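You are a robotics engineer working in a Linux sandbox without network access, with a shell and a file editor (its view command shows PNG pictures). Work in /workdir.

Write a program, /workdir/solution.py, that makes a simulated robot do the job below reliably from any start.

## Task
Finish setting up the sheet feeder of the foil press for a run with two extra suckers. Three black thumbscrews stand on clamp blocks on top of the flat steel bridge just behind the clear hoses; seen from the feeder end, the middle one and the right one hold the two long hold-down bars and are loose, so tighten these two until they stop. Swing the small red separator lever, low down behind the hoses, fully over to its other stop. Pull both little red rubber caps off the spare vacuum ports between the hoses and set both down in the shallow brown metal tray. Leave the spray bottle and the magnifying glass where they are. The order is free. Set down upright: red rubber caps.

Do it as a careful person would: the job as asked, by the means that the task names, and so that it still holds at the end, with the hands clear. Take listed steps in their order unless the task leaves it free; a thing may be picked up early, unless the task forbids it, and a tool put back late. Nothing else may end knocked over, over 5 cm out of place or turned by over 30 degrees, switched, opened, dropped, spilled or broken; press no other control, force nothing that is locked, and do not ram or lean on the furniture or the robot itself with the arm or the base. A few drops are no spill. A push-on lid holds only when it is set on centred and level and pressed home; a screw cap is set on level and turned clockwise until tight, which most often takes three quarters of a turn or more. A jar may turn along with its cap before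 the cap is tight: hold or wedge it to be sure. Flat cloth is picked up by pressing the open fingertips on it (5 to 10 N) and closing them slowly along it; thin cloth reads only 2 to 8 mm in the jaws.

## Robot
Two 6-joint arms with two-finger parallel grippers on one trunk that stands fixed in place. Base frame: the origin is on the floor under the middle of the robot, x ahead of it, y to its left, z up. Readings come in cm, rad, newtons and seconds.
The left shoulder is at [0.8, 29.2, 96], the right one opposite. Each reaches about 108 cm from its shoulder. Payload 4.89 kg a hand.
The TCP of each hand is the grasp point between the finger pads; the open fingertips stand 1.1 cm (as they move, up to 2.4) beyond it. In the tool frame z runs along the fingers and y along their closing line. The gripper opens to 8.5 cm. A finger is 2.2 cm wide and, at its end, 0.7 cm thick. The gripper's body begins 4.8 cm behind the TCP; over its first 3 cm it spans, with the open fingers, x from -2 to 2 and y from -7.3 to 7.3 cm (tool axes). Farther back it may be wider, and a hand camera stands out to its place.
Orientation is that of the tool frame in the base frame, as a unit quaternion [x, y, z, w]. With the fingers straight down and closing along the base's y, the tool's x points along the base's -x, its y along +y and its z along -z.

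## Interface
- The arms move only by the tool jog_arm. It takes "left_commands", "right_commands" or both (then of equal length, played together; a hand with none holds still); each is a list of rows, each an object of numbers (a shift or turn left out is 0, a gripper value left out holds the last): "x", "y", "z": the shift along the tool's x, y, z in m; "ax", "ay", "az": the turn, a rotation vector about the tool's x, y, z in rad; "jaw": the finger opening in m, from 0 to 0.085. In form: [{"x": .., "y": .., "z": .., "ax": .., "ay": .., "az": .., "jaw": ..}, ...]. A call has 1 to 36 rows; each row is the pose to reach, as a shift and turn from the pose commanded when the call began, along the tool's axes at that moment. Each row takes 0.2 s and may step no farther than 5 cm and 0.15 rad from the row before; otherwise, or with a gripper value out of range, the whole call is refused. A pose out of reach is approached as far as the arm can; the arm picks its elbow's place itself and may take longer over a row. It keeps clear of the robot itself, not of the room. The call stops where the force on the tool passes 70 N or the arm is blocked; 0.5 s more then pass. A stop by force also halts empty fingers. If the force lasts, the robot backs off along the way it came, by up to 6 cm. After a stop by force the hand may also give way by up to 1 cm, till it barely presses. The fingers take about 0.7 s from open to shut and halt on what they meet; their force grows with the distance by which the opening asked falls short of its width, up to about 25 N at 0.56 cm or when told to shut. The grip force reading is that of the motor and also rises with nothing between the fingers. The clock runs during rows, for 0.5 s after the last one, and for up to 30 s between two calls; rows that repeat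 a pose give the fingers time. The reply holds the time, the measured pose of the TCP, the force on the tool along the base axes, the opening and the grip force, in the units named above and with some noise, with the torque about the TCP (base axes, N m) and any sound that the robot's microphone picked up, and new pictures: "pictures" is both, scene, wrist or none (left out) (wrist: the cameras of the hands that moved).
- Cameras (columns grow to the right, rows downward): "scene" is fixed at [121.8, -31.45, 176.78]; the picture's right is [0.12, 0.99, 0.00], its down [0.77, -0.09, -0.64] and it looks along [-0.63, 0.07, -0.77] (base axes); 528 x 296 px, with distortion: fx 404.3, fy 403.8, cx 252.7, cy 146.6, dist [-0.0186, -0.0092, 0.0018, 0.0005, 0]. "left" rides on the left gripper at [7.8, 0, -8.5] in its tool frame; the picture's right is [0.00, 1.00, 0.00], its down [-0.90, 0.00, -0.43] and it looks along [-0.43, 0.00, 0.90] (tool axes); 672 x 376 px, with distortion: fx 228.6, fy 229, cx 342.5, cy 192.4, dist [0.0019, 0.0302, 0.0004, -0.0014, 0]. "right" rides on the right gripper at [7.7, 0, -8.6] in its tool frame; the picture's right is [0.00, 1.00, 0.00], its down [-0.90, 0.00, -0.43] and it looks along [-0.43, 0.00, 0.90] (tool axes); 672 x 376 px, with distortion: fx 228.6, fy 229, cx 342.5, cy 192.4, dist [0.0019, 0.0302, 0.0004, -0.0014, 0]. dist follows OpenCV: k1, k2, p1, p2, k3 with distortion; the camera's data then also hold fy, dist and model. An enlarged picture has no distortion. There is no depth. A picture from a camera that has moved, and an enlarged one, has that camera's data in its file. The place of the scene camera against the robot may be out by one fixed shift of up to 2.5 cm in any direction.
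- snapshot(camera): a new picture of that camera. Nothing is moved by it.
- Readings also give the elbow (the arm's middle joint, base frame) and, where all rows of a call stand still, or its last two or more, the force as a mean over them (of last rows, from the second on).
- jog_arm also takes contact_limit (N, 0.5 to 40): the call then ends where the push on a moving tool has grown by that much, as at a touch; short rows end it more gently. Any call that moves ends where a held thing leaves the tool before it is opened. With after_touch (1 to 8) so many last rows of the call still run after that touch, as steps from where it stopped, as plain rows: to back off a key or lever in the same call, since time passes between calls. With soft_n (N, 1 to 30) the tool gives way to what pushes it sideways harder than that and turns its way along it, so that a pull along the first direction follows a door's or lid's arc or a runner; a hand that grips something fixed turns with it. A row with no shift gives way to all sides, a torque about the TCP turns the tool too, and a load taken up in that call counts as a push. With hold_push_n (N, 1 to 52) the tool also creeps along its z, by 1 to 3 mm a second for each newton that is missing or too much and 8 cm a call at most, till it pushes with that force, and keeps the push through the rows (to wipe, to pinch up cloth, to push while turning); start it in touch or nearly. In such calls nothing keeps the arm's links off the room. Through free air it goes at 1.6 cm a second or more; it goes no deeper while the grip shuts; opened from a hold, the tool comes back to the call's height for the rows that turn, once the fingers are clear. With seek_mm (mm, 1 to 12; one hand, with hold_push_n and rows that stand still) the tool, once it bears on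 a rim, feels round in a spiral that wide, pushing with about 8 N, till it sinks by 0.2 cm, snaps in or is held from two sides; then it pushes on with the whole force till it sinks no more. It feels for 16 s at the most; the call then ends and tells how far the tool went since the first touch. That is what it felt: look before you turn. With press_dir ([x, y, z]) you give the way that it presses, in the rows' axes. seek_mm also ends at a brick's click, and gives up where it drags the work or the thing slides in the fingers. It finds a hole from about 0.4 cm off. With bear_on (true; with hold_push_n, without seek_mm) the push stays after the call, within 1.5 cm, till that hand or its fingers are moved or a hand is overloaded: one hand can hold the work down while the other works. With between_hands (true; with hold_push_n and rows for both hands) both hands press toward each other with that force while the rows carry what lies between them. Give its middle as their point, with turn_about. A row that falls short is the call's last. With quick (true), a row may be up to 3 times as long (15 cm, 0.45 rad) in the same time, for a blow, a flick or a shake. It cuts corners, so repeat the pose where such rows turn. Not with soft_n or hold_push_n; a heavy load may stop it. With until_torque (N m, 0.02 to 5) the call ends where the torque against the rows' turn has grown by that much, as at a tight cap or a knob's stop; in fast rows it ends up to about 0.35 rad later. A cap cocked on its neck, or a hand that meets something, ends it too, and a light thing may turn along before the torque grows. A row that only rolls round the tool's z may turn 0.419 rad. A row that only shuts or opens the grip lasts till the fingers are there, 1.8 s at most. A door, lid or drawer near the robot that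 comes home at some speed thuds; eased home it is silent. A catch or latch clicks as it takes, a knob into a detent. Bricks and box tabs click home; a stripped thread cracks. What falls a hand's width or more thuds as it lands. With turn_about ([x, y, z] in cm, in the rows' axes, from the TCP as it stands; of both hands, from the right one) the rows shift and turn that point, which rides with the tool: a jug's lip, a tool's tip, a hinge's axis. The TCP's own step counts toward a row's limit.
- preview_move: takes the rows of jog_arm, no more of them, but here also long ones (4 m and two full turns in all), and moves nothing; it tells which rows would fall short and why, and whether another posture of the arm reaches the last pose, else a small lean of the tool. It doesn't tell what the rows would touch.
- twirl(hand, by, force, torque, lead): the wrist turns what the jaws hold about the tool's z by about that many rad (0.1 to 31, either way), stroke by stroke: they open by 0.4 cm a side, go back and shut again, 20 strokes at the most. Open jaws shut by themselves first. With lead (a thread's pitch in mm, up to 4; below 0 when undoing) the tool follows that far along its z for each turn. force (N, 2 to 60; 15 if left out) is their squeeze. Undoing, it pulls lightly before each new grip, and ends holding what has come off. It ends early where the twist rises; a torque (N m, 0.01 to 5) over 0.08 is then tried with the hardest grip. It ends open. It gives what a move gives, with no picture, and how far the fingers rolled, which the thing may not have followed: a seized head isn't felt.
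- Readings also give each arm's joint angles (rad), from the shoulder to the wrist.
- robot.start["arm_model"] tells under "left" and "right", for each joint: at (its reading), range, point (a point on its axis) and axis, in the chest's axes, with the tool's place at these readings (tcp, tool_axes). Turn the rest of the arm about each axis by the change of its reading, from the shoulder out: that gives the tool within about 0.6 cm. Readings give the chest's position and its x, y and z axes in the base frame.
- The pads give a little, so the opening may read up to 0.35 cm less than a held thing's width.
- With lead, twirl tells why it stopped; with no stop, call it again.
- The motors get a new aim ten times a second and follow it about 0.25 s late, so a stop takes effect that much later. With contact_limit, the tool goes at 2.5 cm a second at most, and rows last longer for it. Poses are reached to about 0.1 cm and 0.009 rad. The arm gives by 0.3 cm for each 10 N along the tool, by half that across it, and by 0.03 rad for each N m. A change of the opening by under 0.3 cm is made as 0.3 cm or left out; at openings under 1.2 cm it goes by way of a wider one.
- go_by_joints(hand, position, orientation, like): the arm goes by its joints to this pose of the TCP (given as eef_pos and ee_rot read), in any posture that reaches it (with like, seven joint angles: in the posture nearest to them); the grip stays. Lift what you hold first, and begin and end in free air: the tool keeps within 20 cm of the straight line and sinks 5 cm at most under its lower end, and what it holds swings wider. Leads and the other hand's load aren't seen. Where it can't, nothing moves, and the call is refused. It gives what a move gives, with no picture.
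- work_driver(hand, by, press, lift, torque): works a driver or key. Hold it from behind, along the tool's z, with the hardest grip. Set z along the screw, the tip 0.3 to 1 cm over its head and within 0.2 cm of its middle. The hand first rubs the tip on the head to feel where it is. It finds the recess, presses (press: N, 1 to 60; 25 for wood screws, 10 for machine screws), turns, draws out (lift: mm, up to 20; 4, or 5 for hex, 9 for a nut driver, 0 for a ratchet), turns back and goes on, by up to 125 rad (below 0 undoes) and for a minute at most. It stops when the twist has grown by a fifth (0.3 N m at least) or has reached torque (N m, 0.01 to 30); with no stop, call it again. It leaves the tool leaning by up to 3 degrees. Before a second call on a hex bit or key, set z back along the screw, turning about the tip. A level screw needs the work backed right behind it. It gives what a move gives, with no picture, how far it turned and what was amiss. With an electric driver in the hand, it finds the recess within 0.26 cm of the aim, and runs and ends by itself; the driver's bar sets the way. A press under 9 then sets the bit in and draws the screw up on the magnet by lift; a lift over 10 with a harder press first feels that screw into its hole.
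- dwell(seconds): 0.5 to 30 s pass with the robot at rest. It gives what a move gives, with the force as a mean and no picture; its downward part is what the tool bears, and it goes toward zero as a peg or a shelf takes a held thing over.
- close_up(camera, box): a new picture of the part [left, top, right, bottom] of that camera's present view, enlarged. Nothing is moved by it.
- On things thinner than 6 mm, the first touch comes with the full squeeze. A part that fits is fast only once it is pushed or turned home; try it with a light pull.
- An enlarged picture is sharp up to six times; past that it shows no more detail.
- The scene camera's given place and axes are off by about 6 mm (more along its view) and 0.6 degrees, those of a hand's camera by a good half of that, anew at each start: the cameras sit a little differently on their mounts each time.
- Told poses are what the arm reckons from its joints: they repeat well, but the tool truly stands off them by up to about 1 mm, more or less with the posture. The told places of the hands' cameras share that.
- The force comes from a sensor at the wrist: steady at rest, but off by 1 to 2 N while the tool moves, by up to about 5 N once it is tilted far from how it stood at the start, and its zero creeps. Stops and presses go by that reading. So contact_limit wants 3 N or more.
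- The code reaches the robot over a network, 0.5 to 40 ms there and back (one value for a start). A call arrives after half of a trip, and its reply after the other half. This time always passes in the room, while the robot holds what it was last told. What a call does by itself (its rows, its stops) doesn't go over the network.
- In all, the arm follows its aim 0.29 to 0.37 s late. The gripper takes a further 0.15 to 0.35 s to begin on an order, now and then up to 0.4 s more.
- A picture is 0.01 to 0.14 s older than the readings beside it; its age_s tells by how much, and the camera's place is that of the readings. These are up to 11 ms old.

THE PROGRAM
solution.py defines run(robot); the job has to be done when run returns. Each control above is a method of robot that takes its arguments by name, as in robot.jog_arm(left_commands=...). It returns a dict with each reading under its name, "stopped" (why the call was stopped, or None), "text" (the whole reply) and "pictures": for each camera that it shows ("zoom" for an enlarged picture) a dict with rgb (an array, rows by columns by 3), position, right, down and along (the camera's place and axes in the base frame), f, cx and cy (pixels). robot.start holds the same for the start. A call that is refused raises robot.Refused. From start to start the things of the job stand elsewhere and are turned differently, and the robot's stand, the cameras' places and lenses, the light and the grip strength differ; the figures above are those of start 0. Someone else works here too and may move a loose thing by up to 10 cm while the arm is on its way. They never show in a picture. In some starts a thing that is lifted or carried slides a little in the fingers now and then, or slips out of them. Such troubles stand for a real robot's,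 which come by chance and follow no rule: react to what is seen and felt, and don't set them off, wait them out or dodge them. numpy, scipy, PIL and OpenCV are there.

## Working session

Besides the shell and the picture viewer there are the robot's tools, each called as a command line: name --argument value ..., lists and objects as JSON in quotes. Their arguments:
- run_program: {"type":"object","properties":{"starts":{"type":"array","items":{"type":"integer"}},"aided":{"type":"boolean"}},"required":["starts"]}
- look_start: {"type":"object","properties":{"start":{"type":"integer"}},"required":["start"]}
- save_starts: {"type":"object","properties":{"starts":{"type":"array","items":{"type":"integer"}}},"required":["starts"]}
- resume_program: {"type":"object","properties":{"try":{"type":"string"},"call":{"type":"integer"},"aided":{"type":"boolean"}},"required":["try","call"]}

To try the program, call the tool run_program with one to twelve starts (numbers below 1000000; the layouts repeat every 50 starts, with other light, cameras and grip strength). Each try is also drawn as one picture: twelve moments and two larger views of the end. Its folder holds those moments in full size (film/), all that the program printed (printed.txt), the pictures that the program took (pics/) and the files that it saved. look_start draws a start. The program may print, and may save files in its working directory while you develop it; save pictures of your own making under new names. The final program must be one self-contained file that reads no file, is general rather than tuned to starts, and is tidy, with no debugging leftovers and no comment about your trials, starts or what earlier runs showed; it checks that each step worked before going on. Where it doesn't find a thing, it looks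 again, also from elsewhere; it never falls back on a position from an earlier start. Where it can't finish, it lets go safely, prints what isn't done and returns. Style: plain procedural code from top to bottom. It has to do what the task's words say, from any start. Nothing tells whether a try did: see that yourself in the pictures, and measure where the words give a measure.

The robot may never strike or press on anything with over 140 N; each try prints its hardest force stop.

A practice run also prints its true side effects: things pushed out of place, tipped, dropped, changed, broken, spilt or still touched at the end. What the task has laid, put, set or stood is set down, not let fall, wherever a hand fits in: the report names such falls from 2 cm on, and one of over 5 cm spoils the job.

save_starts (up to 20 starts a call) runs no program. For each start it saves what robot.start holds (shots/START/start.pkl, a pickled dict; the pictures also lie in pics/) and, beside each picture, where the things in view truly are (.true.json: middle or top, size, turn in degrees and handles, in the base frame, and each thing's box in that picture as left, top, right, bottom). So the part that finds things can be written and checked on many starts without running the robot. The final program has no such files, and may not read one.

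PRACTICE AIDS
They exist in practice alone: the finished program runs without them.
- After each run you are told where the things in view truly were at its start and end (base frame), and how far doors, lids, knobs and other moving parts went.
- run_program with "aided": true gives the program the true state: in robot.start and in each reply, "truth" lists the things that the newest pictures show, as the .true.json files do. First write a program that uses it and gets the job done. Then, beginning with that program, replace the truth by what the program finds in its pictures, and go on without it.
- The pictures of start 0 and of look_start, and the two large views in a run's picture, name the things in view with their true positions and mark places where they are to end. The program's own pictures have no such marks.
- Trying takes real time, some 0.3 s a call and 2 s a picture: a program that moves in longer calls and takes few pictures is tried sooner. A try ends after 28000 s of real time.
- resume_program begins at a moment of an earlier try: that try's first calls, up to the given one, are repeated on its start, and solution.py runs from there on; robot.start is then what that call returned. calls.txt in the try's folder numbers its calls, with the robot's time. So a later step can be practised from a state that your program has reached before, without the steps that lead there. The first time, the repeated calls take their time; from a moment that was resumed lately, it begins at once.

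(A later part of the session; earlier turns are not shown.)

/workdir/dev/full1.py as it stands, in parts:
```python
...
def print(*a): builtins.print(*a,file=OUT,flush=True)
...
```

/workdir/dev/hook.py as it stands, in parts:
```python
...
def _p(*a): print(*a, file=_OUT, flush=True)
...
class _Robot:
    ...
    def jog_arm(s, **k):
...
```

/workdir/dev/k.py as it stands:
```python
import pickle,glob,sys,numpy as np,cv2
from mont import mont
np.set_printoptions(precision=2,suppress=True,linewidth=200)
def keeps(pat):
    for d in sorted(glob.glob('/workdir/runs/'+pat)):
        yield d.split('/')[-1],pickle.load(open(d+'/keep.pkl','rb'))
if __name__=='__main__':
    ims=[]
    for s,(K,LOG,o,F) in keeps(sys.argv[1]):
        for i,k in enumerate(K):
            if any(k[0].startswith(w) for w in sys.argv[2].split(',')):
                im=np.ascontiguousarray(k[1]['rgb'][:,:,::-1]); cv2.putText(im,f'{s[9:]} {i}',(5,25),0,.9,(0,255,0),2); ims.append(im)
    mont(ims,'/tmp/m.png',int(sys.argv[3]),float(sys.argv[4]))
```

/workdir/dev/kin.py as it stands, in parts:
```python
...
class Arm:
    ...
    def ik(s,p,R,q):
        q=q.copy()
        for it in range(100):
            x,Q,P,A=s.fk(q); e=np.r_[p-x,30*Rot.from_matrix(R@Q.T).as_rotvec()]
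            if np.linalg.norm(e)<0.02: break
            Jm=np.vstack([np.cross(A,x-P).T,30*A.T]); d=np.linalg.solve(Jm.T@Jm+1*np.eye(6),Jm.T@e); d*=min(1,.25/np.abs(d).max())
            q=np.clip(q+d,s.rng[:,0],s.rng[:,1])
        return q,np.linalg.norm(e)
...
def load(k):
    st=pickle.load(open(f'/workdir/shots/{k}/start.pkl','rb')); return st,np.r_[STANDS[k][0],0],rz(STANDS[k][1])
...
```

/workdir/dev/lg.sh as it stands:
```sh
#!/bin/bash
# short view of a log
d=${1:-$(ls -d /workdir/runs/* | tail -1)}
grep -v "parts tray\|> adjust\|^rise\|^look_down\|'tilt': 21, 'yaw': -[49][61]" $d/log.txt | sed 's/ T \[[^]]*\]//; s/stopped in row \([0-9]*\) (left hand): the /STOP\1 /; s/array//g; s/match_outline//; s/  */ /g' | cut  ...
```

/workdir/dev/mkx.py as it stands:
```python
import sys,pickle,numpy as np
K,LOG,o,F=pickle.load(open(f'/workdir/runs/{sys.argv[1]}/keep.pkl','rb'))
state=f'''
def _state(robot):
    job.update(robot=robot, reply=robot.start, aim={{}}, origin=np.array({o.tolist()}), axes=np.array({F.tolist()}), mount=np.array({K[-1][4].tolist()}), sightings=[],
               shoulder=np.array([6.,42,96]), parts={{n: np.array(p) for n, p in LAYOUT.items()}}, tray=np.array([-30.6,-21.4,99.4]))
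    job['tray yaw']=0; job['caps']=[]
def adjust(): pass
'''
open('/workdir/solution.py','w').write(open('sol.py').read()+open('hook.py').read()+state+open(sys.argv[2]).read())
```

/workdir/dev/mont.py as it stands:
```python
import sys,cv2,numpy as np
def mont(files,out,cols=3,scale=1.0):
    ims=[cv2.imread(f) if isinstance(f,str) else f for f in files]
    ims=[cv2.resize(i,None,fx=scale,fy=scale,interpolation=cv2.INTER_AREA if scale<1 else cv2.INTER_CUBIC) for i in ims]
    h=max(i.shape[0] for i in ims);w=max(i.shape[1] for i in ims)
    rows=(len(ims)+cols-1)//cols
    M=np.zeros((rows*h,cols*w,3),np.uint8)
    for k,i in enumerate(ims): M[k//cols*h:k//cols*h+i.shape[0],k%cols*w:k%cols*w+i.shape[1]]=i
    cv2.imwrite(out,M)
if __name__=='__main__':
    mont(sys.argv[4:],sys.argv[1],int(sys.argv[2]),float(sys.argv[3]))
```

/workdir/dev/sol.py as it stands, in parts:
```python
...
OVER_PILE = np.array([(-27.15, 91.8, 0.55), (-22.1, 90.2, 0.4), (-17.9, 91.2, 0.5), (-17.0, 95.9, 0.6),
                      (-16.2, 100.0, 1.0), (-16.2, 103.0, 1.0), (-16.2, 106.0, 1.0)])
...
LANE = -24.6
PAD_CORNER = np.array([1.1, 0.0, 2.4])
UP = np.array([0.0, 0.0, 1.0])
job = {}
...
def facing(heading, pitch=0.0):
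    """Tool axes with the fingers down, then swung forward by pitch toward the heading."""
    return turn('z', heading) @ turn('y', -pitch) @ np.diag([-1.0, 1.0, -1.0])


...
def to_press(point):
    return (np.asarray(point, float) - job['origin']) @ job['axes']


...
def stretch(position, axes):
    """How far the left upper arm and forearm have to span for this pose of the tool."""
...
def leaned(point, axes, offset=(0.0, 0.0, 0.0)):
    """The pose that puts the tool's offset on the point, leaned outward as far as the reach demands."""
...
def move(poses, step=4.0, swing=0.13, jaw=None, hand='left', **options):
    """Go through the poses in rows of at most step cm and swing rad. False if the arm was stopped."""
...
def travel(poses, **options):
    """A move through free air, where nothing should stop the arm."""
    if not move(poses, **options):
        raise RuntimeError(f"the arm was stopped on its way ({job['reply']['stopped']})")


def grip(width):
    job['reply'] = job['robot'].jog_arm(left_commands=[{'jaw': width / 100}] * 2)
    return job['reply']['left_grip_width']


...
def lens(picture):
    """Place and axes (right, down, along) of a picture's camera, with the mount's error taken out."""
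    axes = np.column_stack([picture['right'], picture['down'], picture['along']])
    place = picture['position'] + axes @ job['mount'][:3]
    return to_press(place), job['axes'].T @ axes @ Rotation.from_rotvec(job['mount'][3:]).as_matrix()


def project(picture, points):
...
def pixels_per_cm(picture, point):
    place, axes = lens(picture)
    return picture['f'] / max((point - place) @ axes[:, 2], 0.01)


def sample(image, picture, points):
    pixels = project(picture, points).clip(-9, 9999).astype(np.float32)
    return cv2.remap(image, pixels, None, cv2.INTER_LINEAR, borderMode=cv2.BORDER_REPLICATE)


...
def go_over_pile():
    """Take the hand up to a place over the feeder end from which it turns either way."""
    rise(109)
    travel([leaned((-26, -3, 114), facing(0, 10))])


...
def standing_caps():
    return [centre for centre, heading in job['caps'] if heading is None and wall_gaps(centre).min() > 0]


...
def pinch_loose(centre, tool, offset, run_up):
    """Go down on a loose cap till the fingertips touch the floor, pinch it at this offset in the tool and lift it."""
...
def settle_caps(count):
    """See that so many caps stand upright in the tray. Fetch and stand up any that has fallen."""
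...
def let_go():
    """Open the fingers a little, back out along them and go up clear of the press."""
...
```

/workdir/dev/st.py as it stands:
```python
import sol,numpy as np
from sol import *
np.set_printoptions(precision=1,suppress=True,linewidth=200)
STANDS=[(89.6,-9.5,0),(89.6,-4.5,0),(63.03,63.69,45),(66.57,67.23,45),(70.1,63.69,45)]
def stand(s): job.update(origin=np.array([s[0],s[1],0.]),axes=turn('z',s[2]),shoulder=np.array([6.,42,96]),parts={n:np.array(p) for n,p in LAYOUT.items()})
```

```bash
cd /workdir/dev; ./lg.sh ../runs/017_start1100 150 | awk '/swing_lever/{n=NR} {a[NR]=$0} END{for(i=n;i<=NR;i++)print a[i]}' | head -32; python c2.py '017_start1100' 0.8 | tail -12; sed -n 88,104p ../runs/017_start1100/calls.txt | cut -c1-100;  sed -n 84,100p ../runs/017_start1422/calls.txt | cut -c1-100; grep "^pull_cap" ../runs/017_start1422/log.txt | head -5 | cut -c1-70
```

```text
swing_lever t138.5 [-10.07 -0.01 117.95] F [ 1.8 0.8 -0.1] w 2.04 0.0
 t140.6 [-22.05 -0.05 117.91] F [0.4 0. 0. ] w 2.04 0.1
go_over_pile/survey_tray t143.7 [-26.01 -3.05 113.89] F [ 0.9 0.9 -0.8] w 2.04 0.1
 > match_tray (15.0, 0.67, 0, ([-30.2, -21.8, 99.4])) 1.4s
 > loose_caps [] 0.1s
go_over_pile/pull_cap t152.9 [-26.03 -2.98 114.12] F [0.4 0.1 0.3] w 2.04 0.0
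pull_cap t154.6 [-23.1 4.77 104.48] F [ 1.4 -0.4 -1.8] w 1.72 0.1
sight_from/pull_cap t155.9 [-20.97 4.8 100.52] F [ 2.2 0.1 -3.9] w 1.72 0.0
 > sight/sight_from/pull_cap at [-15.63 4.76 98.22] #0 0.72 off [-0.02 -0.03] 0.0s
pull_cap t158.5 [-20.51 4.83 100.25] F [ 2. 0.7 -4.8] w 1.72 0.0
pull_cap t161.0 [-17.06 4.83 99.75] F [ 1.8 0.1 -3.7] w 1.72 0.1
grip/pull_cap t162.6 [-17.05 4.75 99.74] F [ 1.2 -2.4 -3.9] w 1.05 24.7
pull_cap t165.1 [-17.65 4.75 101.17] F [ 1.1 -0.6 -5. ] w 1.05 24.7 heard: pop
pull_cap t166.7 [-21.61 4.79 101.21] F [ 2. 0.5 -3.8] w 1.05 24.7
clear_of_hoses/pull_cap t168.4 [-24.92 3.82 103.6 ] F [ 1.5 0.2 -1.8] w 1.05 25.1
clear_of_hoses/pull_cap t170.6 [-24.71 -8.98 104.38] F [ 0.4 0.8 -0.4] w 1.05 24.2
put_in_tray t172.7 [-28.91 -24.05 104.86] F [-0.4 0.7 0.7] w 1.05 24.9
 > match_tray (1.0, 0.49, 0, ([-30.4, -21.2, 99.4])) 0.0s
put_in_tray t175.6 [-28.66 -23.01 103.35] F [-1. 0.5 0.7] w 1.05 24.4
put_in_tray t179.4 [-28.67 -23. 102.2 ] F [-1.3 0.5 1.3] w 1.05 25.2 STOP17 force on the tool changed by as much as was asked; the 
grip/put_in_tray t180.9 [-28.67 -23. 102.2 ] F [-1.4 1. 0.2] w 2.25 0.1
put_in_tray t182.3 [-28.67 -23. 105.18] F [-1. 0.8 0.5] w 2.25 0.1
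go_over_pile/survey_tray t186.5 [-26.05 -2.97 113.97] F [ 0.5 0.2 -0.4] w 2.25 0.1
 > match_tray (15.0, 0.65, 0, ([-30.2, -21.6, 99.4])) 1.3s
 > loose_caps/survey_tray up 0.76 lie 0.42 flip 0.39 at [-28.77 -24.06 99.9 ] #0 0.76 off [0.05 0.03] 1.1s
 > loose_caps [(([-28.82, -23.98, 100.12]), None)] 1.2s
go_over_pile/pull_cap t196.8 [-26. -2.95 113.97] F [ 0.4 -0.1 -0.2] w 2.25 0.0
pull_cap t198.7 [-22.76 10.01 104.45] F [ 2.5 -0.4 -2.8] w 1.85 0.2
sight_from/pull_cap t200.0 [-20.78 10.49 100.49] F [ 2.3 -0.7 -4. ] w 1.85 0.1
 > sight/sight_from/pull_cap at [-15.6 11.9 98.21] #0 0.73 off [-0.06 0. ] 0.0s
pull_cap t202.3 [-20.3 10.57 100.38] F [ 2.3 -0.5 -4.4] w 1.85 0.0
pull_cap t204.8 [-17.06 11.64 99.81] F [ 0.2 -0.7 -4.5] w 1.85 0.1
52 tighten [-1.  0. 99.]  clampR-finger 0.53 knobR-finger 0.61
57 tighten [-1.  0. 99.]  clampR-finger 0.55 knobR-finger 0.62
59 tighten [ -1.   1. 106.]  knobR-finger 0.68
63 swing_lever [-8. -0. 97.]  M-palm 0.29 M-base 0.6
64 swing_lever [-5. -0. 97.]  M-palm 0.56 M-base 0.73
80 pull_cap [-17.   5. 100.]  screw-finger -0.03 block-finger 0.19
82 pull_cap [-18.   5. 101.]  block-finger 0.4 screw-finger 0.42
99 sight_from/pull_cap [-21.  10. 100.]  C-finger 0.62
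101 pull_cap [-20.  11. 100.]  C-finger 0.31
102 pull_cap [-17.  12. 100.]  C-finger -0.67 M-finger 0.14
104 pull_cap [-18.  12. 101.]  C-finger -0.6 M-finger 0.33
105 pull_cap [-21.  10. 101.]  C-finger -0.55
88 143.7 s jog_arm
89 146.6 s jog_arm
90 147.5 s jog_arm
91 149.9 s jog_arm
92 152.9 s jog_arm
93 154.6 s jog_arm
94 155.9 s jog_arm
95 156.8 s jog_arm
96 156.8 s close_up
97 158.5 s jog_arm
98 161.0 s jog_arm
99 162.6 s jog_arm
100 165.1 s jog_arm
101 166.7 s jog_arm
102 168.4 s jog_arm
103 170.6 s jog_arm
104 172.7 s jog_arm
84 134.5 s jog_arm
85 137.4 s jog_arm
86 138.3 s jog_arm
87 140.4 s jog_arm
88 143.3 s jog_arm
89 145.1 s jog_arm
90 146.4 s jog_arm
91 147.3 s jog_arm
92 147.3 s close_up
93 148.8 s jog_arm
94 151.3 s jog_arm
95 152.8 s jog_arm
96 155.3 s jog_arm
97 156.8 s jog_arm
98 158.5 s jog_arm
99 160.7 s jog_arm
100 162.8 s jog_arm
pull_cap             t145.1 [-23.13   4.78 104.34] F [-0.2 -1.6 -0.3] 
pull_cap             t148.8 [-20.43   4.73 100.17] F [ 0.3 -1.6 -1.1] 
pull_cap             t151.3 [-16.98   4.74  99.62] F [ 0.3 -0.7 -1.2] 
pull_cap             t155.3 [-17.54   4.76 101.19] F [ 1.  -2.1 -2. ] 
pull_cap             t156.8 [-21.52   4.78 101.21] F [ 1.1 -1.3 -1.7] 
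```

```bash
cd /workdir/dev; cat > x3.py <<'E'
def _repick():
    c=standing_caps()[0]; go_over_pile()
    tool=facing(-90,42); travel([leaned(c+8*UP,facing(-60,20)),leaned(c+6*UP,tool)])
    off=PAD_CORNER+tool.T@(0.6*UP)
    ok=pinch_loose(c,tool,off,3.0); travel([leaned(c+7*UP,tool)]); return ok
def _run(robot):
    _state(robot); rng=np.random.default_rng(SEED)
    move([leaned((LANE,4,101),facing(0,30),PAD_CORNER)],step=2.5)
    for i in range(N):
        x=LANE+rng.uniform(-1.2,1.2); y=rng.uniform(0,11); h=rng.uniform(-45,0); p=rng.uniform(15,50)
        travel([leaned((x,y,102),facing(h,p),PAD_CORNER)])
        _p('#### drop',i,round(x,1),round(y,1))
        robot.jog_arm(left_commands=[{}]); move([leaned((x,y-9,102),facing(h,p),PAD_CORNER)],step=2.0,jaw=2.5); grip(2.5)
        settle_caps(1); _p('#### standing',standing_caps())
        if not standing_caps() or i==N-1 or not _repick(): break
        travel([leaned((LANE,-9,104),facing(-45,25),PAD_CORNER)])
    let_go()
SEED=1;N=5
E
python mkx.py 017_start1422 x3.py
cat > lx.sh <<'E'
#!/bin/bash
d=${1:-$(ls -d /workdir/runs/* | tail -1)}
./lg.sh $d 170 | grep "####\|\* .*cap\|loose_caps/\|STOP\|reach\|heard\|^grip/pinch\|Error\|match_tray (15.0, 0.[0-5]\|match_tray (1.0, 0.[0-3]" | sed 's/force on the tool changed.*//; s/red port cap//; s/ off \[.*//; s/loose_caps\///; s/ F \[[^]]*\]//' | awk '!/^ \*/{print;next} $0!=last{print} {last=$0}'
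E
chmod +x lx.sh
```

```text
(no output)
```

resume_program --try "017_start1422" --call 97 --aided true

```text
start 1422: the program ran to its end; ended at 703 s after 268 calls; force stops 0; side effects: port right/cap was dropped, not set down; right red port cap was let fall 15 cm into its place; picture: runs/018_start1422/film.png
truly, at the start (base frame, cm): near left bar thumbscrew middle [55.6, 71.1, 96.8], turned to 60.0 degrees (shut 0.0, open 120.0); red separator lever middle [57.6, 56.9, 92.6], turned to 0.0 degrees (shut 0.0, open 40.0); near right bar thumbscrew middle [63.0, 63.7, 96.9], turned to 60.0 degrees (shut 0.0, open 120.0); right red port cap middle [48.6, 56.1, 98.2], turned -46.0 degrees; shallow parts tray top [56.6, 26.9, 99.4], turned -45.0 degrees; left red port cap middle [43.6, 61.1, 98.2], turned -46.0 degrees; spray bottle middle [55.3, 7.1, 101.5], turned -117.0 degrees; magnifying glass middle [67.2, -3.0, 88.9], turned -41.0 degrees; middle sucker hose middle [48.0, 59.0, 102.2]; right sucker hose middle [55.5, 51.4, 101.6]; spray bottle trigger middle [57.0, 10.4, 110.5], turned to -0.0 degrees (shut 0.0, open 20.0); left sucker hose middle [41.1, 66.0, 101.2]; main vacuum hose middle [66.0, 45.6, 101.3]; sucker carriage middle [48.5, 57.9, 90.2], slid to -0.0 (shut 0.0, open 5.0); sucker bar middle [49.2, 56.6, 89.8], slid to -0.02 (shut 0.0, open 0.8); shallow parts tray middle [56.6, 26.9, 99.7], turned -45.0 degrees
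truly, at the end (base frame, cm): near left bar thumbscrew middle [55.6, 71.1, 96.8], turned to -0.0 degrees (shut 0.0, open 120.0); red separator lever middle [58.3, 57.6, 92.2], turned to 40.0 degrees (shut 0.0, open 40.0); near right bar thumbscrew middle [63.0, 63.7, 96.9], turned to -0.0 degrees (shut 0.0, open 120.0); right red port cap middle [36.2, 50.4, 87.6], turned -92.0 degrees; shallow parts tray top [56.6, 26.8, 99.4], turned -45.0 degrees; spray bottle middle [55.3, 7.1, 101.5], turned -117.0 degrees; magnifying glass middle [67.2, -3.0, 88.9], turned -41.0 degrees; shallow parts tray middle [56.6, 26.8, 99.7], turned -45.0 degrees; spray bottle trigger middle [57.0, 10.4, 110.5], turned to -0.0 degrees (shut 0.0, open 20.0); main vacuum hose middle [66.0, 45.6, 101.3]; right sucker hose middle [55.5, 51.4, 101.6]; middle sucker hose middle [48.0, 59.0, 102.2]; air blast knob middle [76.3, 36.9, 94.2], turned to 0.0 degrees (shut -120.0, open 120.0); sheet gap knob middle [74.4, 51.5, 97.3], turned to 0.0 degrees (shut 0.0, open 180.0); left sucker hose middle [41.1, 66.0, 101.2]; sucker bar middle [49.2, 56.6, 89.8], slid to -0.02 (shut 0.0, open 0.8)
truly, parts that move: near left bar thumbscrew turns from 0 (shut) to 120 (open) degrees: 60 at the start, -0 to 60 on the way, -0 at the end; red separator lever turns from 0 (shut) to 40 (open) degrees: 0 at the start, 0 to 40 on the way, 40 at the end; near right bar thumbscrew turns from 0 (shut) to 120 (open) degrees: 60 at the start, -0 to 60.1 on the way, -0 at the end; spray bottle trigger turns from 0 (shut) to 20 (open) degrees: -0 at the start, -0 to -0 on the way, -0 at the end; sucker carriage slides from 0 (shut) to 50 (open) mm: -0 at the start, -0 to -0 on the way, -0 at the end; sucker bar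 slides from 0 (shut) to 8 (open) mm: -0.2 at the start, -0.2 to -0.2 on the way, -0.2 at the end; pile table slides from 0 (shut) to -100 (open) mm: -0 at the start, -0 to -0 on the way, -0 at the end; middle strap thumbscrew turns from 0 (shut) to 120 (open) degrees: 0 at the start, 0 to 0 on the way, 0 at the end
```

```bash
cd /workdir/dev; ./lx.sh | head -120
```

```text
 t160.3 [-25.15 8.36 104.05] w 1.05 24.8 left hand out of reach, approached as far as the arm can: row 4 (row 4: the arm would meet the robot's body; s
#### drop 0 -24.6 10.5
 t162.8 [-25.43 2.15 104.48] w 2.54 0.1 heard: thud
 * right  [-26. 6.9 87.6] {'tilt': 94, 'yaw': -45.0}
 > fetch_from_pile up 0.52 lie 0.67 flip 0.61 at [-26.03 6.92 87.5 ] #19 0.67
pinch_loose/fetch_from_pile/settle t194.0 [-24.87 7. 89.52] w 2.54 0.0 STOP12 
grip/pinch_loose/fetch_from_pile/s t196.4 [-24.89 7.01 89.64] w 1.09 24.6
 * right  [-28.5 -23.8 102.7] {'tilt': 115, 'yaw': -156.0}
put_in_tray/fetch_from_pile/settle t211.6 [-28.3 -24.93 102.1 ] w 1.09 24.4 STOP14 
 * right  [-28.4 -23.9 100. ] {'tilt': 91, 'yaw': -136.0}
 > survey_tray up 0.54 lie 0.75 flip 0.70 at [-28.49 -23.97 99.9 ] #10 0.75
pinch_loose/stand_up/settle_caps t238.8 [-28.55 -23.41 101.87] w 2.5 0.1 STOP12 
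grip/pinch_loose/stand_up/settle_c t241.2 [-28.52 -23.45 101.96] w 1.09 24.7
 * right  [-28.4 -24.1 103.1] {'tilt': 72, 'yaw': 54.0}
put_in_tray/stand_up/settle_caps t256.8 [-28.41 -21.71 101.24] w 1.09 24.7 STOP17 
 * right  [-28.4 -23.2 100.2] {'tilt': 1, 'yaw': 72.0}
 > survey_tray up 0.77 lie 0.41 flip 0.39 at [-28.5 -23.2 99.9] #0 0.77
#### standing [([-28.55, -23.13, 100.12])]
pinch_loose t283.7 [-28.59 -22.51 101.96] w 2.57 0.9 STOP13 
grip/pinch_loose t286.1 [-28.57 -22.48 102.01] w 1.09 25.0
#### drop 1 -25.1 4.7
 * right  [-19.5 1.4 87.6] {'tilt': 90, 'yaw': -26.0}
 > fetch_from_pile up 0.51 lie 0.70 flip 0.65 at [-19.47 1.47 87.5 ] #21 0.70
pinch_loose/fetch_from_pile/settle t321.9 [-21.01 1.53 93. ] w 2.46 0.1 STOP22 
 > fetch_from_pile up 0.51 lie 0.70 flip 0.65 at [-19.45 1.51 87.5 ] #21 0.70
pinch_loose/fetch_from_pile/settle t354.2 [-19.46 1.56 89.71] w 2.5 0.1 STOP13 
grip/pinch_loose/fetch_from_pile/s t356.9 [-19.45 1.59 89.82] w 1.09 25.0
 * right  [-28.4 -23.8 102.7] {'tilt': 81, 'yaw': -127.0}
put_in_tray/fetch_from_pile/settle t371.5 [-28.4 -23.52 102.21] w 1.09 24.5 STOP15 
 * right  [-28.4 -23.7 100. ] {'tilt': 91, 'yaw': -134.0}
 > survey_tray up 0.54 lie 0.75 flip 0.70 at [-28.45 -23.69 99.9 ] #10 0.75
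pinch_loose/stand_up/settle_caps t398.5 [-28.47 -23.04 101.86] w 2.5 0.1 STOP12 
grip/pinch_loose/stand_up/settle_c t400.9 [-28.45 -23.04 101.97] w 1.09 24.5
 * right  [-28.4 -24.1 103. ] {'tilt': 74, 'yaw': 55.0}
put_in_tray/stand_up/settle_caps t416.5 [-28.45 -21.61 101.36] w 1.09 24.5 STOP17 
 * right  [-28.4 -23.2 100.2] {'tilt': 1, 'yaw': 75.0}
 > survey_tray up 0.76 lie 0.41 flip 0.39 at [-28.47 -23.14 99.9 ] #0 0.76
#### standing [([-28.5 , -23.07, 100.12])]
pinch_loose t444.1 [-28.44 -22.41 101.95] w 2.46 0.4 STOP13 
grip/pinch_loose t447.0 [-28.4 -22.38 102.06] w 1.09 24.2
#### drop 2 -24.5 0.3
 t455.8 [-24.88 -8.56 104.57] w 2.5 0.1 heard: thud
 * right  [-28.3 9.4 87.6] {'tilt': 86, 'yaw': -92.0}
 > fetch_from_pile up 0.52 lie 0.44 flip 0.33 at [-28.53 9.58 87.5 ] #0 0.52
pinch_loose/fetch_from_pile/settle t482.7 [-31.08 9.8 93.5 ] w 2.5 0.1 left hand out of reach, approached as far as the arm can: row 19 (row 19: the ar
pinch_loose/fetch_from_pile/settle t484.2 [-31.03 9.78 93.5 ] w 2.5 0.1 left hand out of reach, approached as far as the arm can: row 4 (row 4: the arm
pinch_loose/fetch_from_pile/settle t485.7 [-31.03 9.78 93.5 ] w 2.5 0.0 left hand out of reach, approached as far as the arm can: row 4 (row 4: the arm
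grip/pinch_loose/fetch_from_pile/s t488.1 [-31. 9.78 93.6 ] w 0.0 20.5
 > fetch_from_pile up 0.52 lie 0.44 flip 0.33 at [-28.55 9.56 87.5 ] #0 0.52
pinch_loose/fetch_from_pile/settle t516.6 [-31.04 9.65 93.64] w 2.5 0.2 left hand out of reach, approached as far as the arm can: row 19 (row 19: the a
pinch_loose/fetch_from_pile/settle t518.1 [-31.05 9.65 93.64] w 2.5 0.0 left hand out of reach, approached as far as the arm can: row 4 (row 4: the arm
pinch_loose/fetch_from_pile/settle t519.7 [-31.05 9.65 93.64] w 2.5 0.1 left hand out of reach, approached as far as the arm can: row 4 (row 4: the arm
grip/pinch_loose/fetch_from_pile/s t522.1 [-31.05 9.65 93.74] w 0.0 20.2
 > fetch_from_pile up 0.52 lie 0.44 flip 0.33 at [-28.54 9.61 87.5 ] #0 0.52
pinch_loose/fetch_from_pile/settle t550.7 [-31. 9.78 93.64] w 2.5 0.0 left hand out of reach, approached as far as the arm can: row 19 (row 19: the arm
pinch_loose/fetch_from_pile/settle t552.2 [-31.02 9.79 93.64] w 2.5 0.1 left hand out of reach, approached as far as the arm can: row 4 (row 4: the arm 
pinch_loose/fetch_from_pile/settle t553.7 [-31.02 9.79 93.63] w 2.5 0.1 left hand out of reach, approached as far as the arm can: row 4 (row 4: the arm
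grip/pinch_loose/fetch_from_pile/s t556.3 [-31. 9.75 93.73] w 0.0 19.8
 > fetch_from_pile up 0.52 lie 0.44 flip 0.32 at [-28.54 9.56 87.5 ] #0 0.52
pinch_loose/fetch_from_pile/settle t584.5 [-31.15 9.76 93.71] w 2.5 0.0 left hand out of reach, approached as far as the arm can: row 18 (row 18: the a
pinch_loose/fetch_from_pile/settle t586.0 [-31.05 9.73 93.72] w 2.5 0.1 left hand out of reach, approached as far as the arm can: row 4 (row 4: the arm
pinch_loose/fetch_from_pile/settle t587.3 [-31.05 9.73 93.72] w 2.5 0.0 left hand out of reach, approached as far as the arm can: row 3 (row 3: the arm
grip/pinch_loose/fetch_from_pile/s t589.7 [-31.07 9.71 93.77] w 0.0 19.7
 > fetch_from_pile up 0.53 lie 0.44 flip 0.33 at [-28.54 9.58 87.5 ] #0 0.53
pinch_loose/fetch_from_pile/settle t618.3 [-31.1 9.64 93.69] w 2.5 0.0 left hand out of reach, approached as far as the arm can: row 18 (row 18: the arm
pinch_loose/fetch_from_pile/settle t619.8 [-31.12 9.64 93.69] w 2.5 0.1 left hand out of reach, approached as far as the arm can: row 4 (row 4: the arm 
pinch_loose/fetch_from_pile/settle t621.1 [-31.12 9.64 93.69] w 2.5 0.0 left hand out of reach, approached as far as the arm can: row 3 (row 3: the arm
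grip/pinch_loose/fetch_from_pile/s t623.6 [-31.1 9.67 93.76] w 0.0 20.5
 > fetch_from_pile up 0.52 lie 0.44 flip 0.32 at [-28.56 9.59 87.5 ] #0 0.52
pinch_loose/fetch_from_pile/settle t651.5 [-31.1 9.68 93.7 ] w 2.5 0.0 left hand out of reach, approached as far as the arm can: row 18 (row 18: the arm
pinch_loose/fetch_from_pile/settle t653.1 [-31.1 9.68 93.69] w 2.5 0.0 left hand out of reach, approached as far as the arm can: row 4 (row 4: the arm w
pinch_loose/fetch_from_pile/settle t654.4 [-31.11 9.69 93.69] w 2.5 0.0 left hand out of reach, approached as far as the arm can: row 3 (row 3: the arm 
grip/pinch_loose/fetch_from_pile/s t656.8 [-31.09 9.69 93.78] w 0.0 20.3
 > fetch_from_pile up 0.52 lie 0.45 flip 0.33 at [-28.53 9.58 87.5 ] #0 0.52
pinch_loose/fetch_from_pile/settle t685.4 [-30.97 9.68 93.54] w 2.5 0.0 left hand out of reach, approached as far as the arm can: row 19 (row 19: the a
pinch_loose/fetch_from_pile/settle t686.7 [-30.97 9.68 93.54] w 2.5 0.2 left hand out of reach, approached as far as the arm can: row 3 (row 3: the arm 
pinch_loose/fetch_from_pile/settle t688.0 [-30.97 9.68 93.54] w 2.5 0.1 left hand out of reach, approached as far as the arm can: row 3 (row 3: the arm 
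grip/pinch_loose/fetch_from_pile/s t690.6 [-30.99 9.65 93.61] w 0.0 19.8
#### standing []
```

```bash
cd /workdir/dev; python - <<'E'
from st import *
import pickle
from k import keeps
from kin import Arm
arm=Arm(pickle.load(open('/workdir/shots/1/start.pkl','rb')),'left')
for s,(K,LOG,o,F) in keeps('018_*'):
    job.update(origin=o,axes=F,shoulder=np.array([6.,42,96])); q=arm.at.copy(); n=0
    for who,hand,pos,rot,rows,w in LOG:
        R=Rotation.from_quat(rot).as_matrix(); q,e=arm.ik(np.array(pos),R,q); st=stretch(to_press(pos),F.T@R)
        if st<19 and n<6: n+=1; print('  ',who[:20],to_press(pos),round(np.degrees(np.arccos(-R[2,2]))),round(st,1),np.round(q,2).tolist())
E
grep -h "cap" ../runs/011_start321/printed.txt ../runs/011_start321/log.txt 2>/dev/null | tail -4 | cut -c1-200; ls ../runs/011_start321 ../start0/pics; python - <<'E'
import cv2
a=cv2.imread('/workdir/start0/pics/000_scene.png'); print(a.shape)
E
```

```text
   pinch_loose/fetch_fr [-31.08   9.8   93.5 ] 28 15.4 [-0.66, -0.77, 2.77, 2.48, 1.63, 0.1]
   pinch_loose/fetch_fr [-31.03   9.78  93.5 ] 28 15.4 [-0.66, -0.77, 2.77, 2.49, 1.63, 0.11]
   pinch_loose/fetch_fr [-31.03   9.78  93.5 ] 28 15.4 [-0.66, -0.77, 2.77, 2.49, 1.63, 0.11]
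   pinch_loose/fetch_fr [-31.     9.79  93.6 ] 28 15.5 [-0.66, -0.77, 2.77, 2.48, 1.63, 0.1]
   grip/pinch_loose/fet [-31.     9.78  93.6 ] 28 15.6 [-0.66, -0.76, 2.77, 2.49, 1.64, 0.12]
   pinch_loose/fetch_fr [-31.04   9.65  93.64] 28 15.5 [-0.66, -0.77, 2.77, 2.49, 1.63, 0.11]
      * right red port cap [-35.9 -16.6  71.7] {'tilt': 96, 'yaw': -133.0}
      * left red port cap [-33.3 -20.4 100.2] {'tilt': 1, 'yaw': -155.0}
      * right red port cap [-35.9 -16.6  71.7] {'tilt': 96, 'yaw': -133.0}
      * left red port cap [-33.3 -20.4 100.2] {'tilt': 1, 'yaw': -155.0}
../runs/011_start321:
calls.txt
film
film.png
keep.pkl
log.txt
pics
printed.txt
solution.py

../start0/pics:
000_left.json
000_left.png
000_right.json
000_right.png
000_scene.json
000_scene.png
(296, 528, 3)
```

View /workdir/runs/011_start321/film.png

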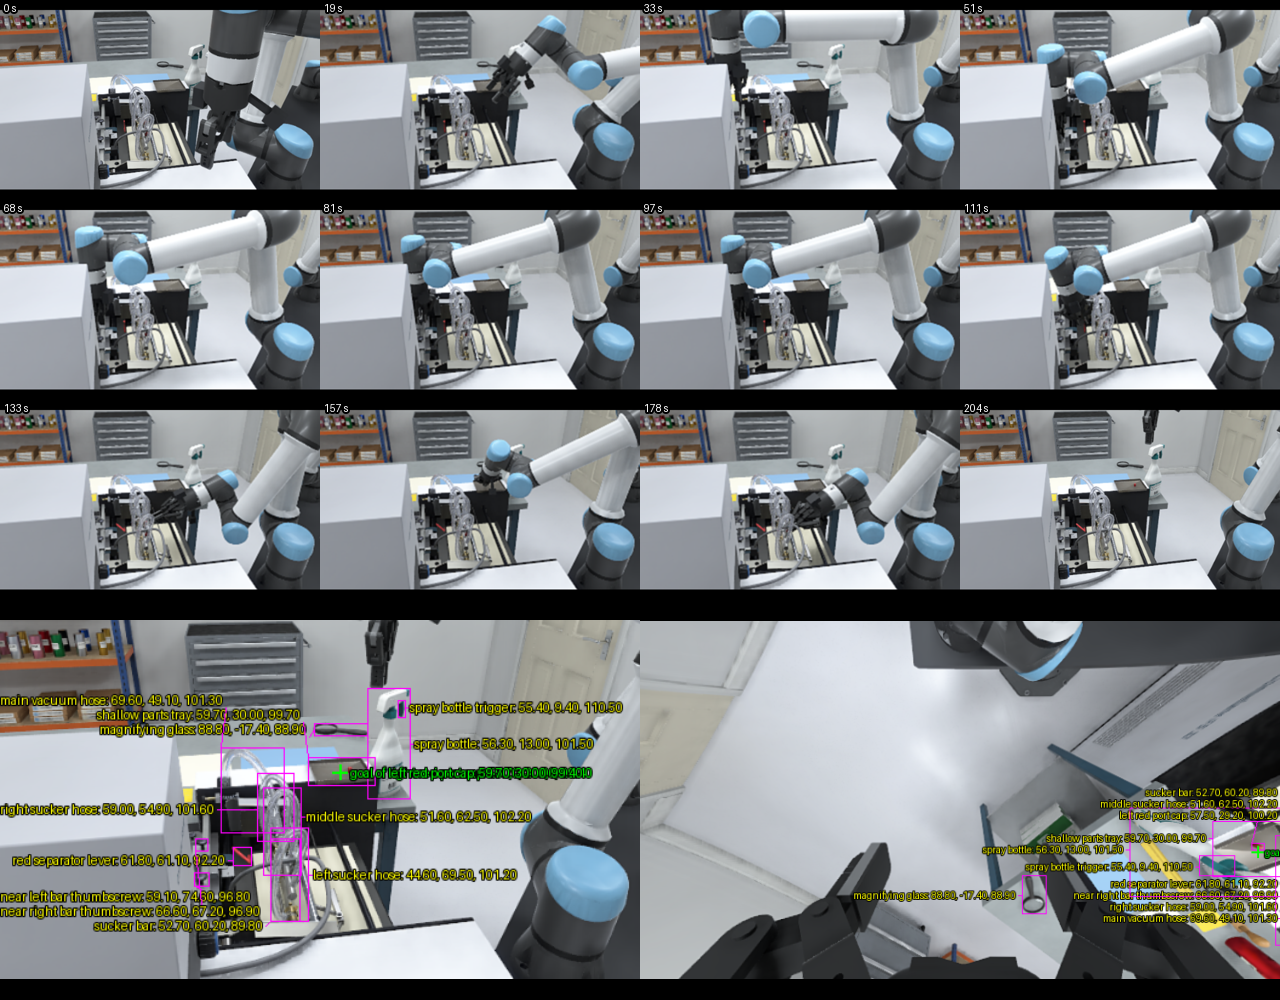

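```bash
cd /workdir/dev; ls ../runs/016_start1206/film; grep "pinch_loose" ../runs/016_start1206/log.txt | grep stopped | cut -c34-150; python - <<'E'
from st import *
import pickle,cv2
from k import keeps
for s,(K,LOG,o,F) in keeps('016_start1206'):
    k=K[32]; job.update(origin=k[2],axes=k[3],mount=k[4]); print(lens(k[1])[0])
    ims=[]
    for i in (1,32):
        im=K[i][1]['rgb'][:,:,::-1].astype(np.float32)/255; ims.append(cv2.resize((im[:130,150:560]**0.45*255).astype(np.uint8),None,fx=3,fy=3,interpolation=cv2.INTER_CUBIC))
    cv2.imwrite('/tmp/m.png',np.vstack(ims))
E
```

```text
00_0s.png
01_26s.png
02_49s.png
03_81s.png
04_107s.png
05_134s.png
06_166s.png
07_211s.png
08_267s.png
09_356s.png
10_449s.png
11_529s.png
e t182.1 [-30.52  -0.7   91.44] F [-0.3 -2.9  0.2] T [0.18 0.18 0.44] w 2.18 0.0 stopped in row 22 (left hand): the f
e t204.5 [-30.47  -0.45  91.39] F [-1.3 -3.  -0.8] T [0.2  0.13 0.39] w 2.18 0.0 stopped in row 22 (left hand): the f
e t227.1 [-30.52  -0.57  91.58] F [-1.1 -3.7  1. ] T [0.23 0.09 0.41] w 2.18 0.1 stopped in row 21 (left hand): the f
e t249.6 [-30.49  -0.69  91.57] F [-2.1 -1.8  0.8] T [0.2  0.06 0.36] w 2.15 0.0 stopped in row 21 (left hand): the f
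e t272.1 [-30.52  -0.67  91.52] F [-1.3 -3.   0.8] T [0.23 0.06 0.4 ] w 2.18 0.0 stopped in row 22 (left hand): the f
e t294.6 [-30.52  -0.58  91.6 ] F [-1.3 -3.   1. ] T [0.25 0.15 0.42] w 2.18 0.0 stopped in row 22 (left hand): the f
e t317.8 [-30.49  -0.58  91.38] F [-0.9 -2.6 -0.5] T [0.18 0.18 0.35] w 2.18 0.0 stopped in row 22 (left hand): the f
e t379.0 [-30.49  -0.69  91.5 ] F [-1.7 -2.8 -0.8] T [0.2  0.08 0.37] w 2.26 0.1 stopped in row 22 (left hand): the f
e t402.3 [-30.54  -0.62  91.54] F [-1.4 -3.3  0.9] T [0.22 0.14 0.37] w 2.26 0.2 stopped in row 22 (left hand): the f
e t425.4 [-30.49  -0.62  91.43] F [-1.9 -3.3 -1.3] T [0.22 0.21 0.45] w 2.26 0.0 stopped in row 22 (left hand): the f
e t448.7 [-30.49  -0.63  91.49] F [-1.3 -3.5 -1. ] T [0.24 0.06 0.43] w 2.26 0.1 stopped in row 22 (left hand): the f
e t471.8 [-30.47  -0.6   91.37] F [-1.3 -2.3 -0.3] T [0.16 0.16 0.36] w 2.26 0.4 stopped in row 22 (left hand): the f
e t494.5 [-30.55  -0.64  91.53] F [-1.1 -3.3  0.2] T [0.21 0.07 0.4 ] w 2.26 0.1 stopped in row 21 (left hand): the f
e t517.2 [-30.53  -0.62  91.53] F [-1.9 -2.9  0.7] T [0.24 0.09 0.4 ] w 2.26 0.1 stopped in row 21 (left hand): the f
[-25.28   2.87 123.52]
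```

View /tmp/m.png

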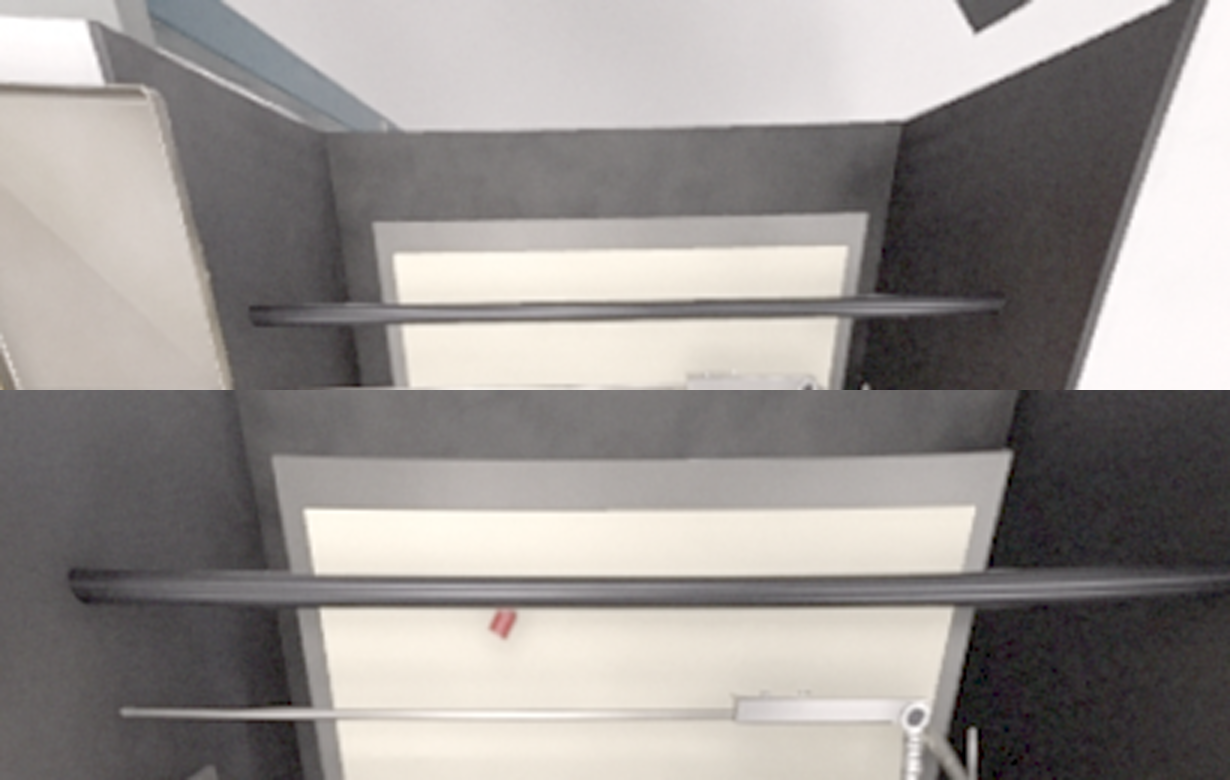

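```bash
cd /workdir/dev; python - <<'E'
from st import *
import pickle,cv2
from k import keeps
from mont import mont
ims=[]
for s,(K,LOG,o,F) in keeps('016_start1206'):
    job.update(origin=o,axes=F,mount=K[-1][4])
    for i in (2,5,10,28,29,32):
        p=K[i][1]; print(i,K[i][0],lens(p)[0])
        im=cv2.resize(((p['rgb'][:,:,::-1]/255.)**0.6*255).astype(np.uint8),None,fx=2,fy=2,interpolation=cv2.INTER_CUBIC)
        for x,z,r in OVER_PILE[:4]:
            for y in np.arange(-14,22,3.):
                u=project(p,np.array([x,y,z])); rr=r*pixels_per_cm(p,np.array([x,y,z]))
                if 0<u[0]<672 and 0<u[1]<376 and rr<40: cv2.circle(im,np.int32((u*2+0.5)*8).tolist(),int(rr*16),(0,255,0),1,cv2.LINE_AA,3)
        ims.append(im)
cv2.imwrite('/tmp/m.png',np.vstack([np.hstack([ims[0][:400,300:1000],ims[1][:400,300:1000]]),np.hstack([ims[2][:400,0:700],ims[3][:400,644:]]),np.hstack([ims[4][:400,300:1000],ims[5][:400,300:1000]])]))
E
```

```text
2 look/measure_parts/find_press [-36.54   7.75 112.76]
5 look/measure_parts/find_press [-19.2    4.86 126.91]
10 look/measure_parts/find_press [ -9.65  -8.15 127.18]
28 look/look_down/survey_tray [-30.34 -18.97 122.5 ]
29 look/sight_from/pull_cap [-32.67   4.66  97.28]
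32 look/look_down/fetch_from_pile/set [-25.27   2.86 123.53]
```

View /tmp/m.png

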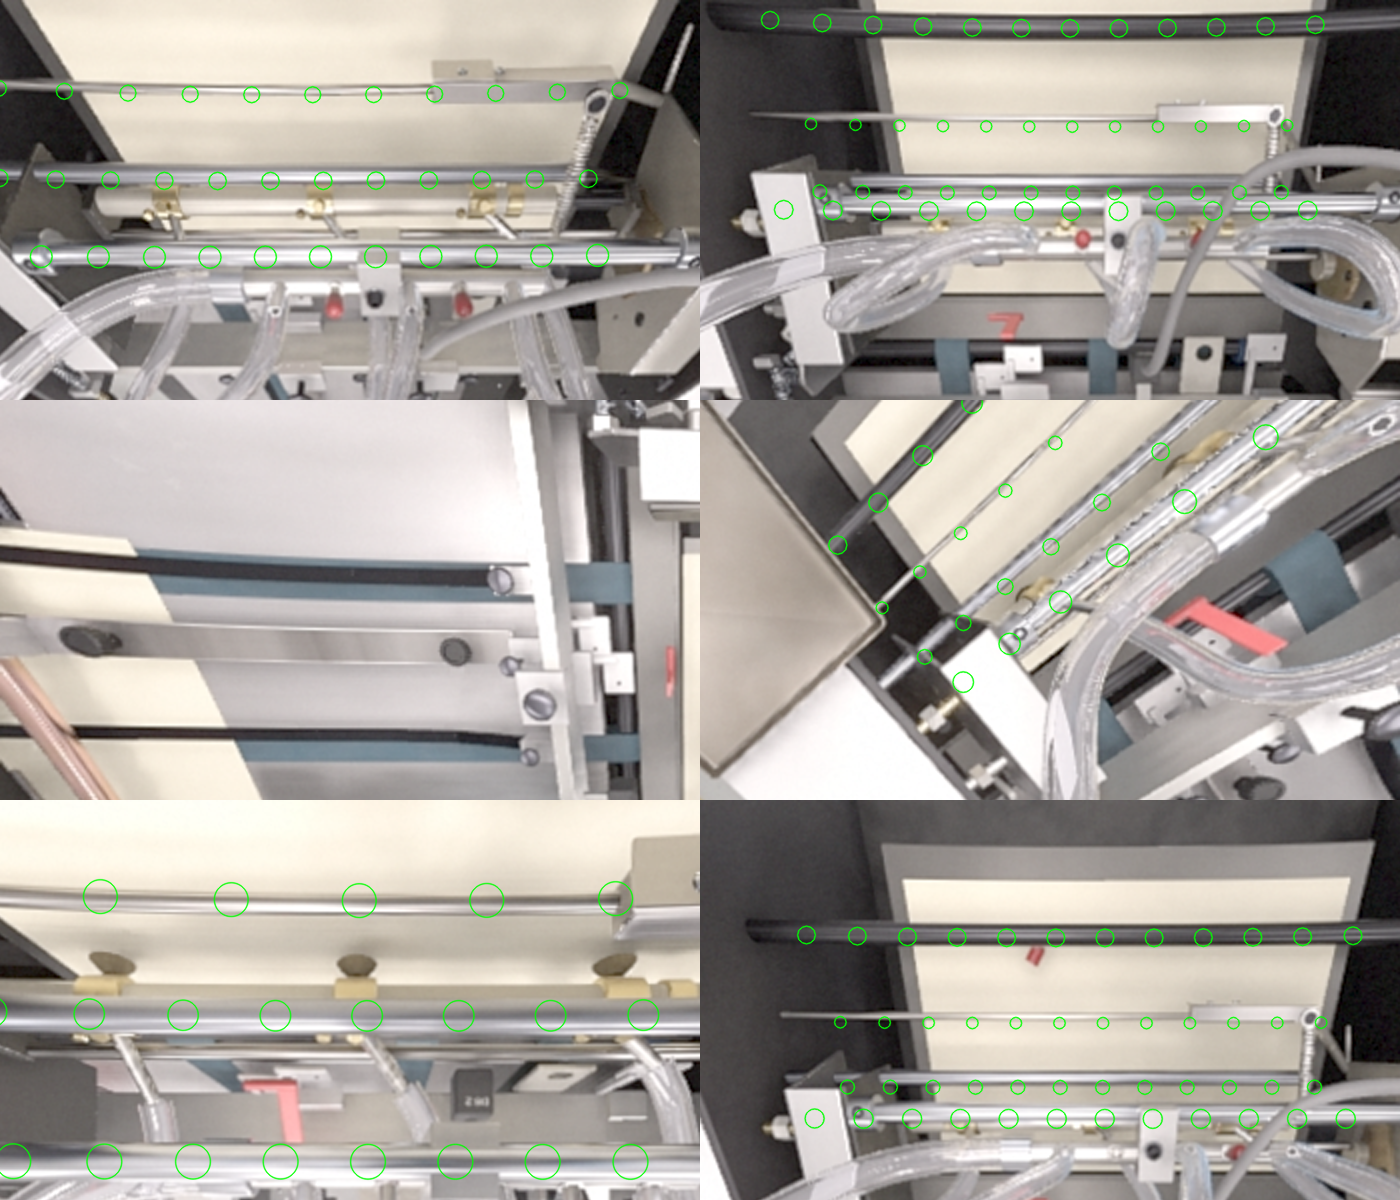

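```bash
cd /workdir/dev; python - <<'E'
from st import *
import pickle,cv2
from k import keeps
xs=np.arange(-32,-13,0.02); Z=91.0
res={}
for pat in ('016_start1206','017_start1100','017_start1422'):
 for s,(K,LOG,o,F) in keeps(pat):
    job.update(origin=o,axes=F,mount=K[-1][4]); rows=[]
    for i,k in enumerate(K):
        p=k[1]
        if k[0].startswith('zoom'): continue
        c=lens(p)[0]
        if not(-42<c[0]<-10 and -6<c[1]<12): continue
        g=np.dstack(np.meshgrid(xs,np.arange(-3,3,.2),[Z])).astype(np.float32); px=project(p,g)
        v=sample(p['rgb'].astype(np.float32).mean(2),p,g).mean(0); ok=((px>2)&(px<[670,374])).all((0,2))
        def edges(x0,z0,w):
            xc=c[0]+(x0-c[0])*(Z-c[2])/(z0-c[2]); sc=np.hypot(x0-c[0],z0-c[2])/(c[2]-z0)*(Z-c[2])/(z0-c[2]); m=abs(xs-xc)<w*sc
            if not m.any() or not ok[m].all(): return None
            vv=v[m]; top=min(vv[:5].mean(),vv[-5:].mean()); idx=np.nonzero(vv<(top+vv.min())/2)[0]
            return (xs[m][idx[0]],xs[m][idx[-1]]) if len(idx) else None
        for name,(x0,z0,w) in dict(black=(-27.2,91.8,1.7),thin=(-22.4,90.4,1.0),shaft=(-18.4,91.5,1.0)).items():
            e=edges(x0,z0,w)
            if e and not (name=='shaft' and c[0]>-24): res.setdefault(name,[]).append((c[0],c[2],*e))
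        if len(rows)>6: break
        rows.append(0)
for name,L in res.items():
    L=np.array(L)
    def f(v):
        out=[]
        for j,sg in((2,1),(3,-1)):
            d=np.c_[L[:,j]-L[:,0],Z-L[:,1]]; d/=np.linalg.norm(d,axis=1)[:,None]; out.append(sg*((v[0]-L[:,0])*-d[:,1]+(v[1]-L[:,1])*d[:,0])-v[2])
        return np.ravel(out)
    r=least_squares(f,[-22,91,.5],loss='soft_l1',f_scale=.08); print(name,r.x.round(2).tolist(),len(L),np.median(abs(r.fun)).round(2),np.unique(L[:,0].round()))
E
```

```text
black [-27.37, 90.5, 0.59] 8 0.02 [-34. -31. -25. -13.]
thin [-22.47, 90.35, 0.2] 14 0.06 [-37. -36. -34. -33. -31. -25. -20. -19. -13.]
shaft [-18.71, 92.01, 0.47] 13 0.08 [-37. -36. -34. -33. -32. -31. -25.]
```

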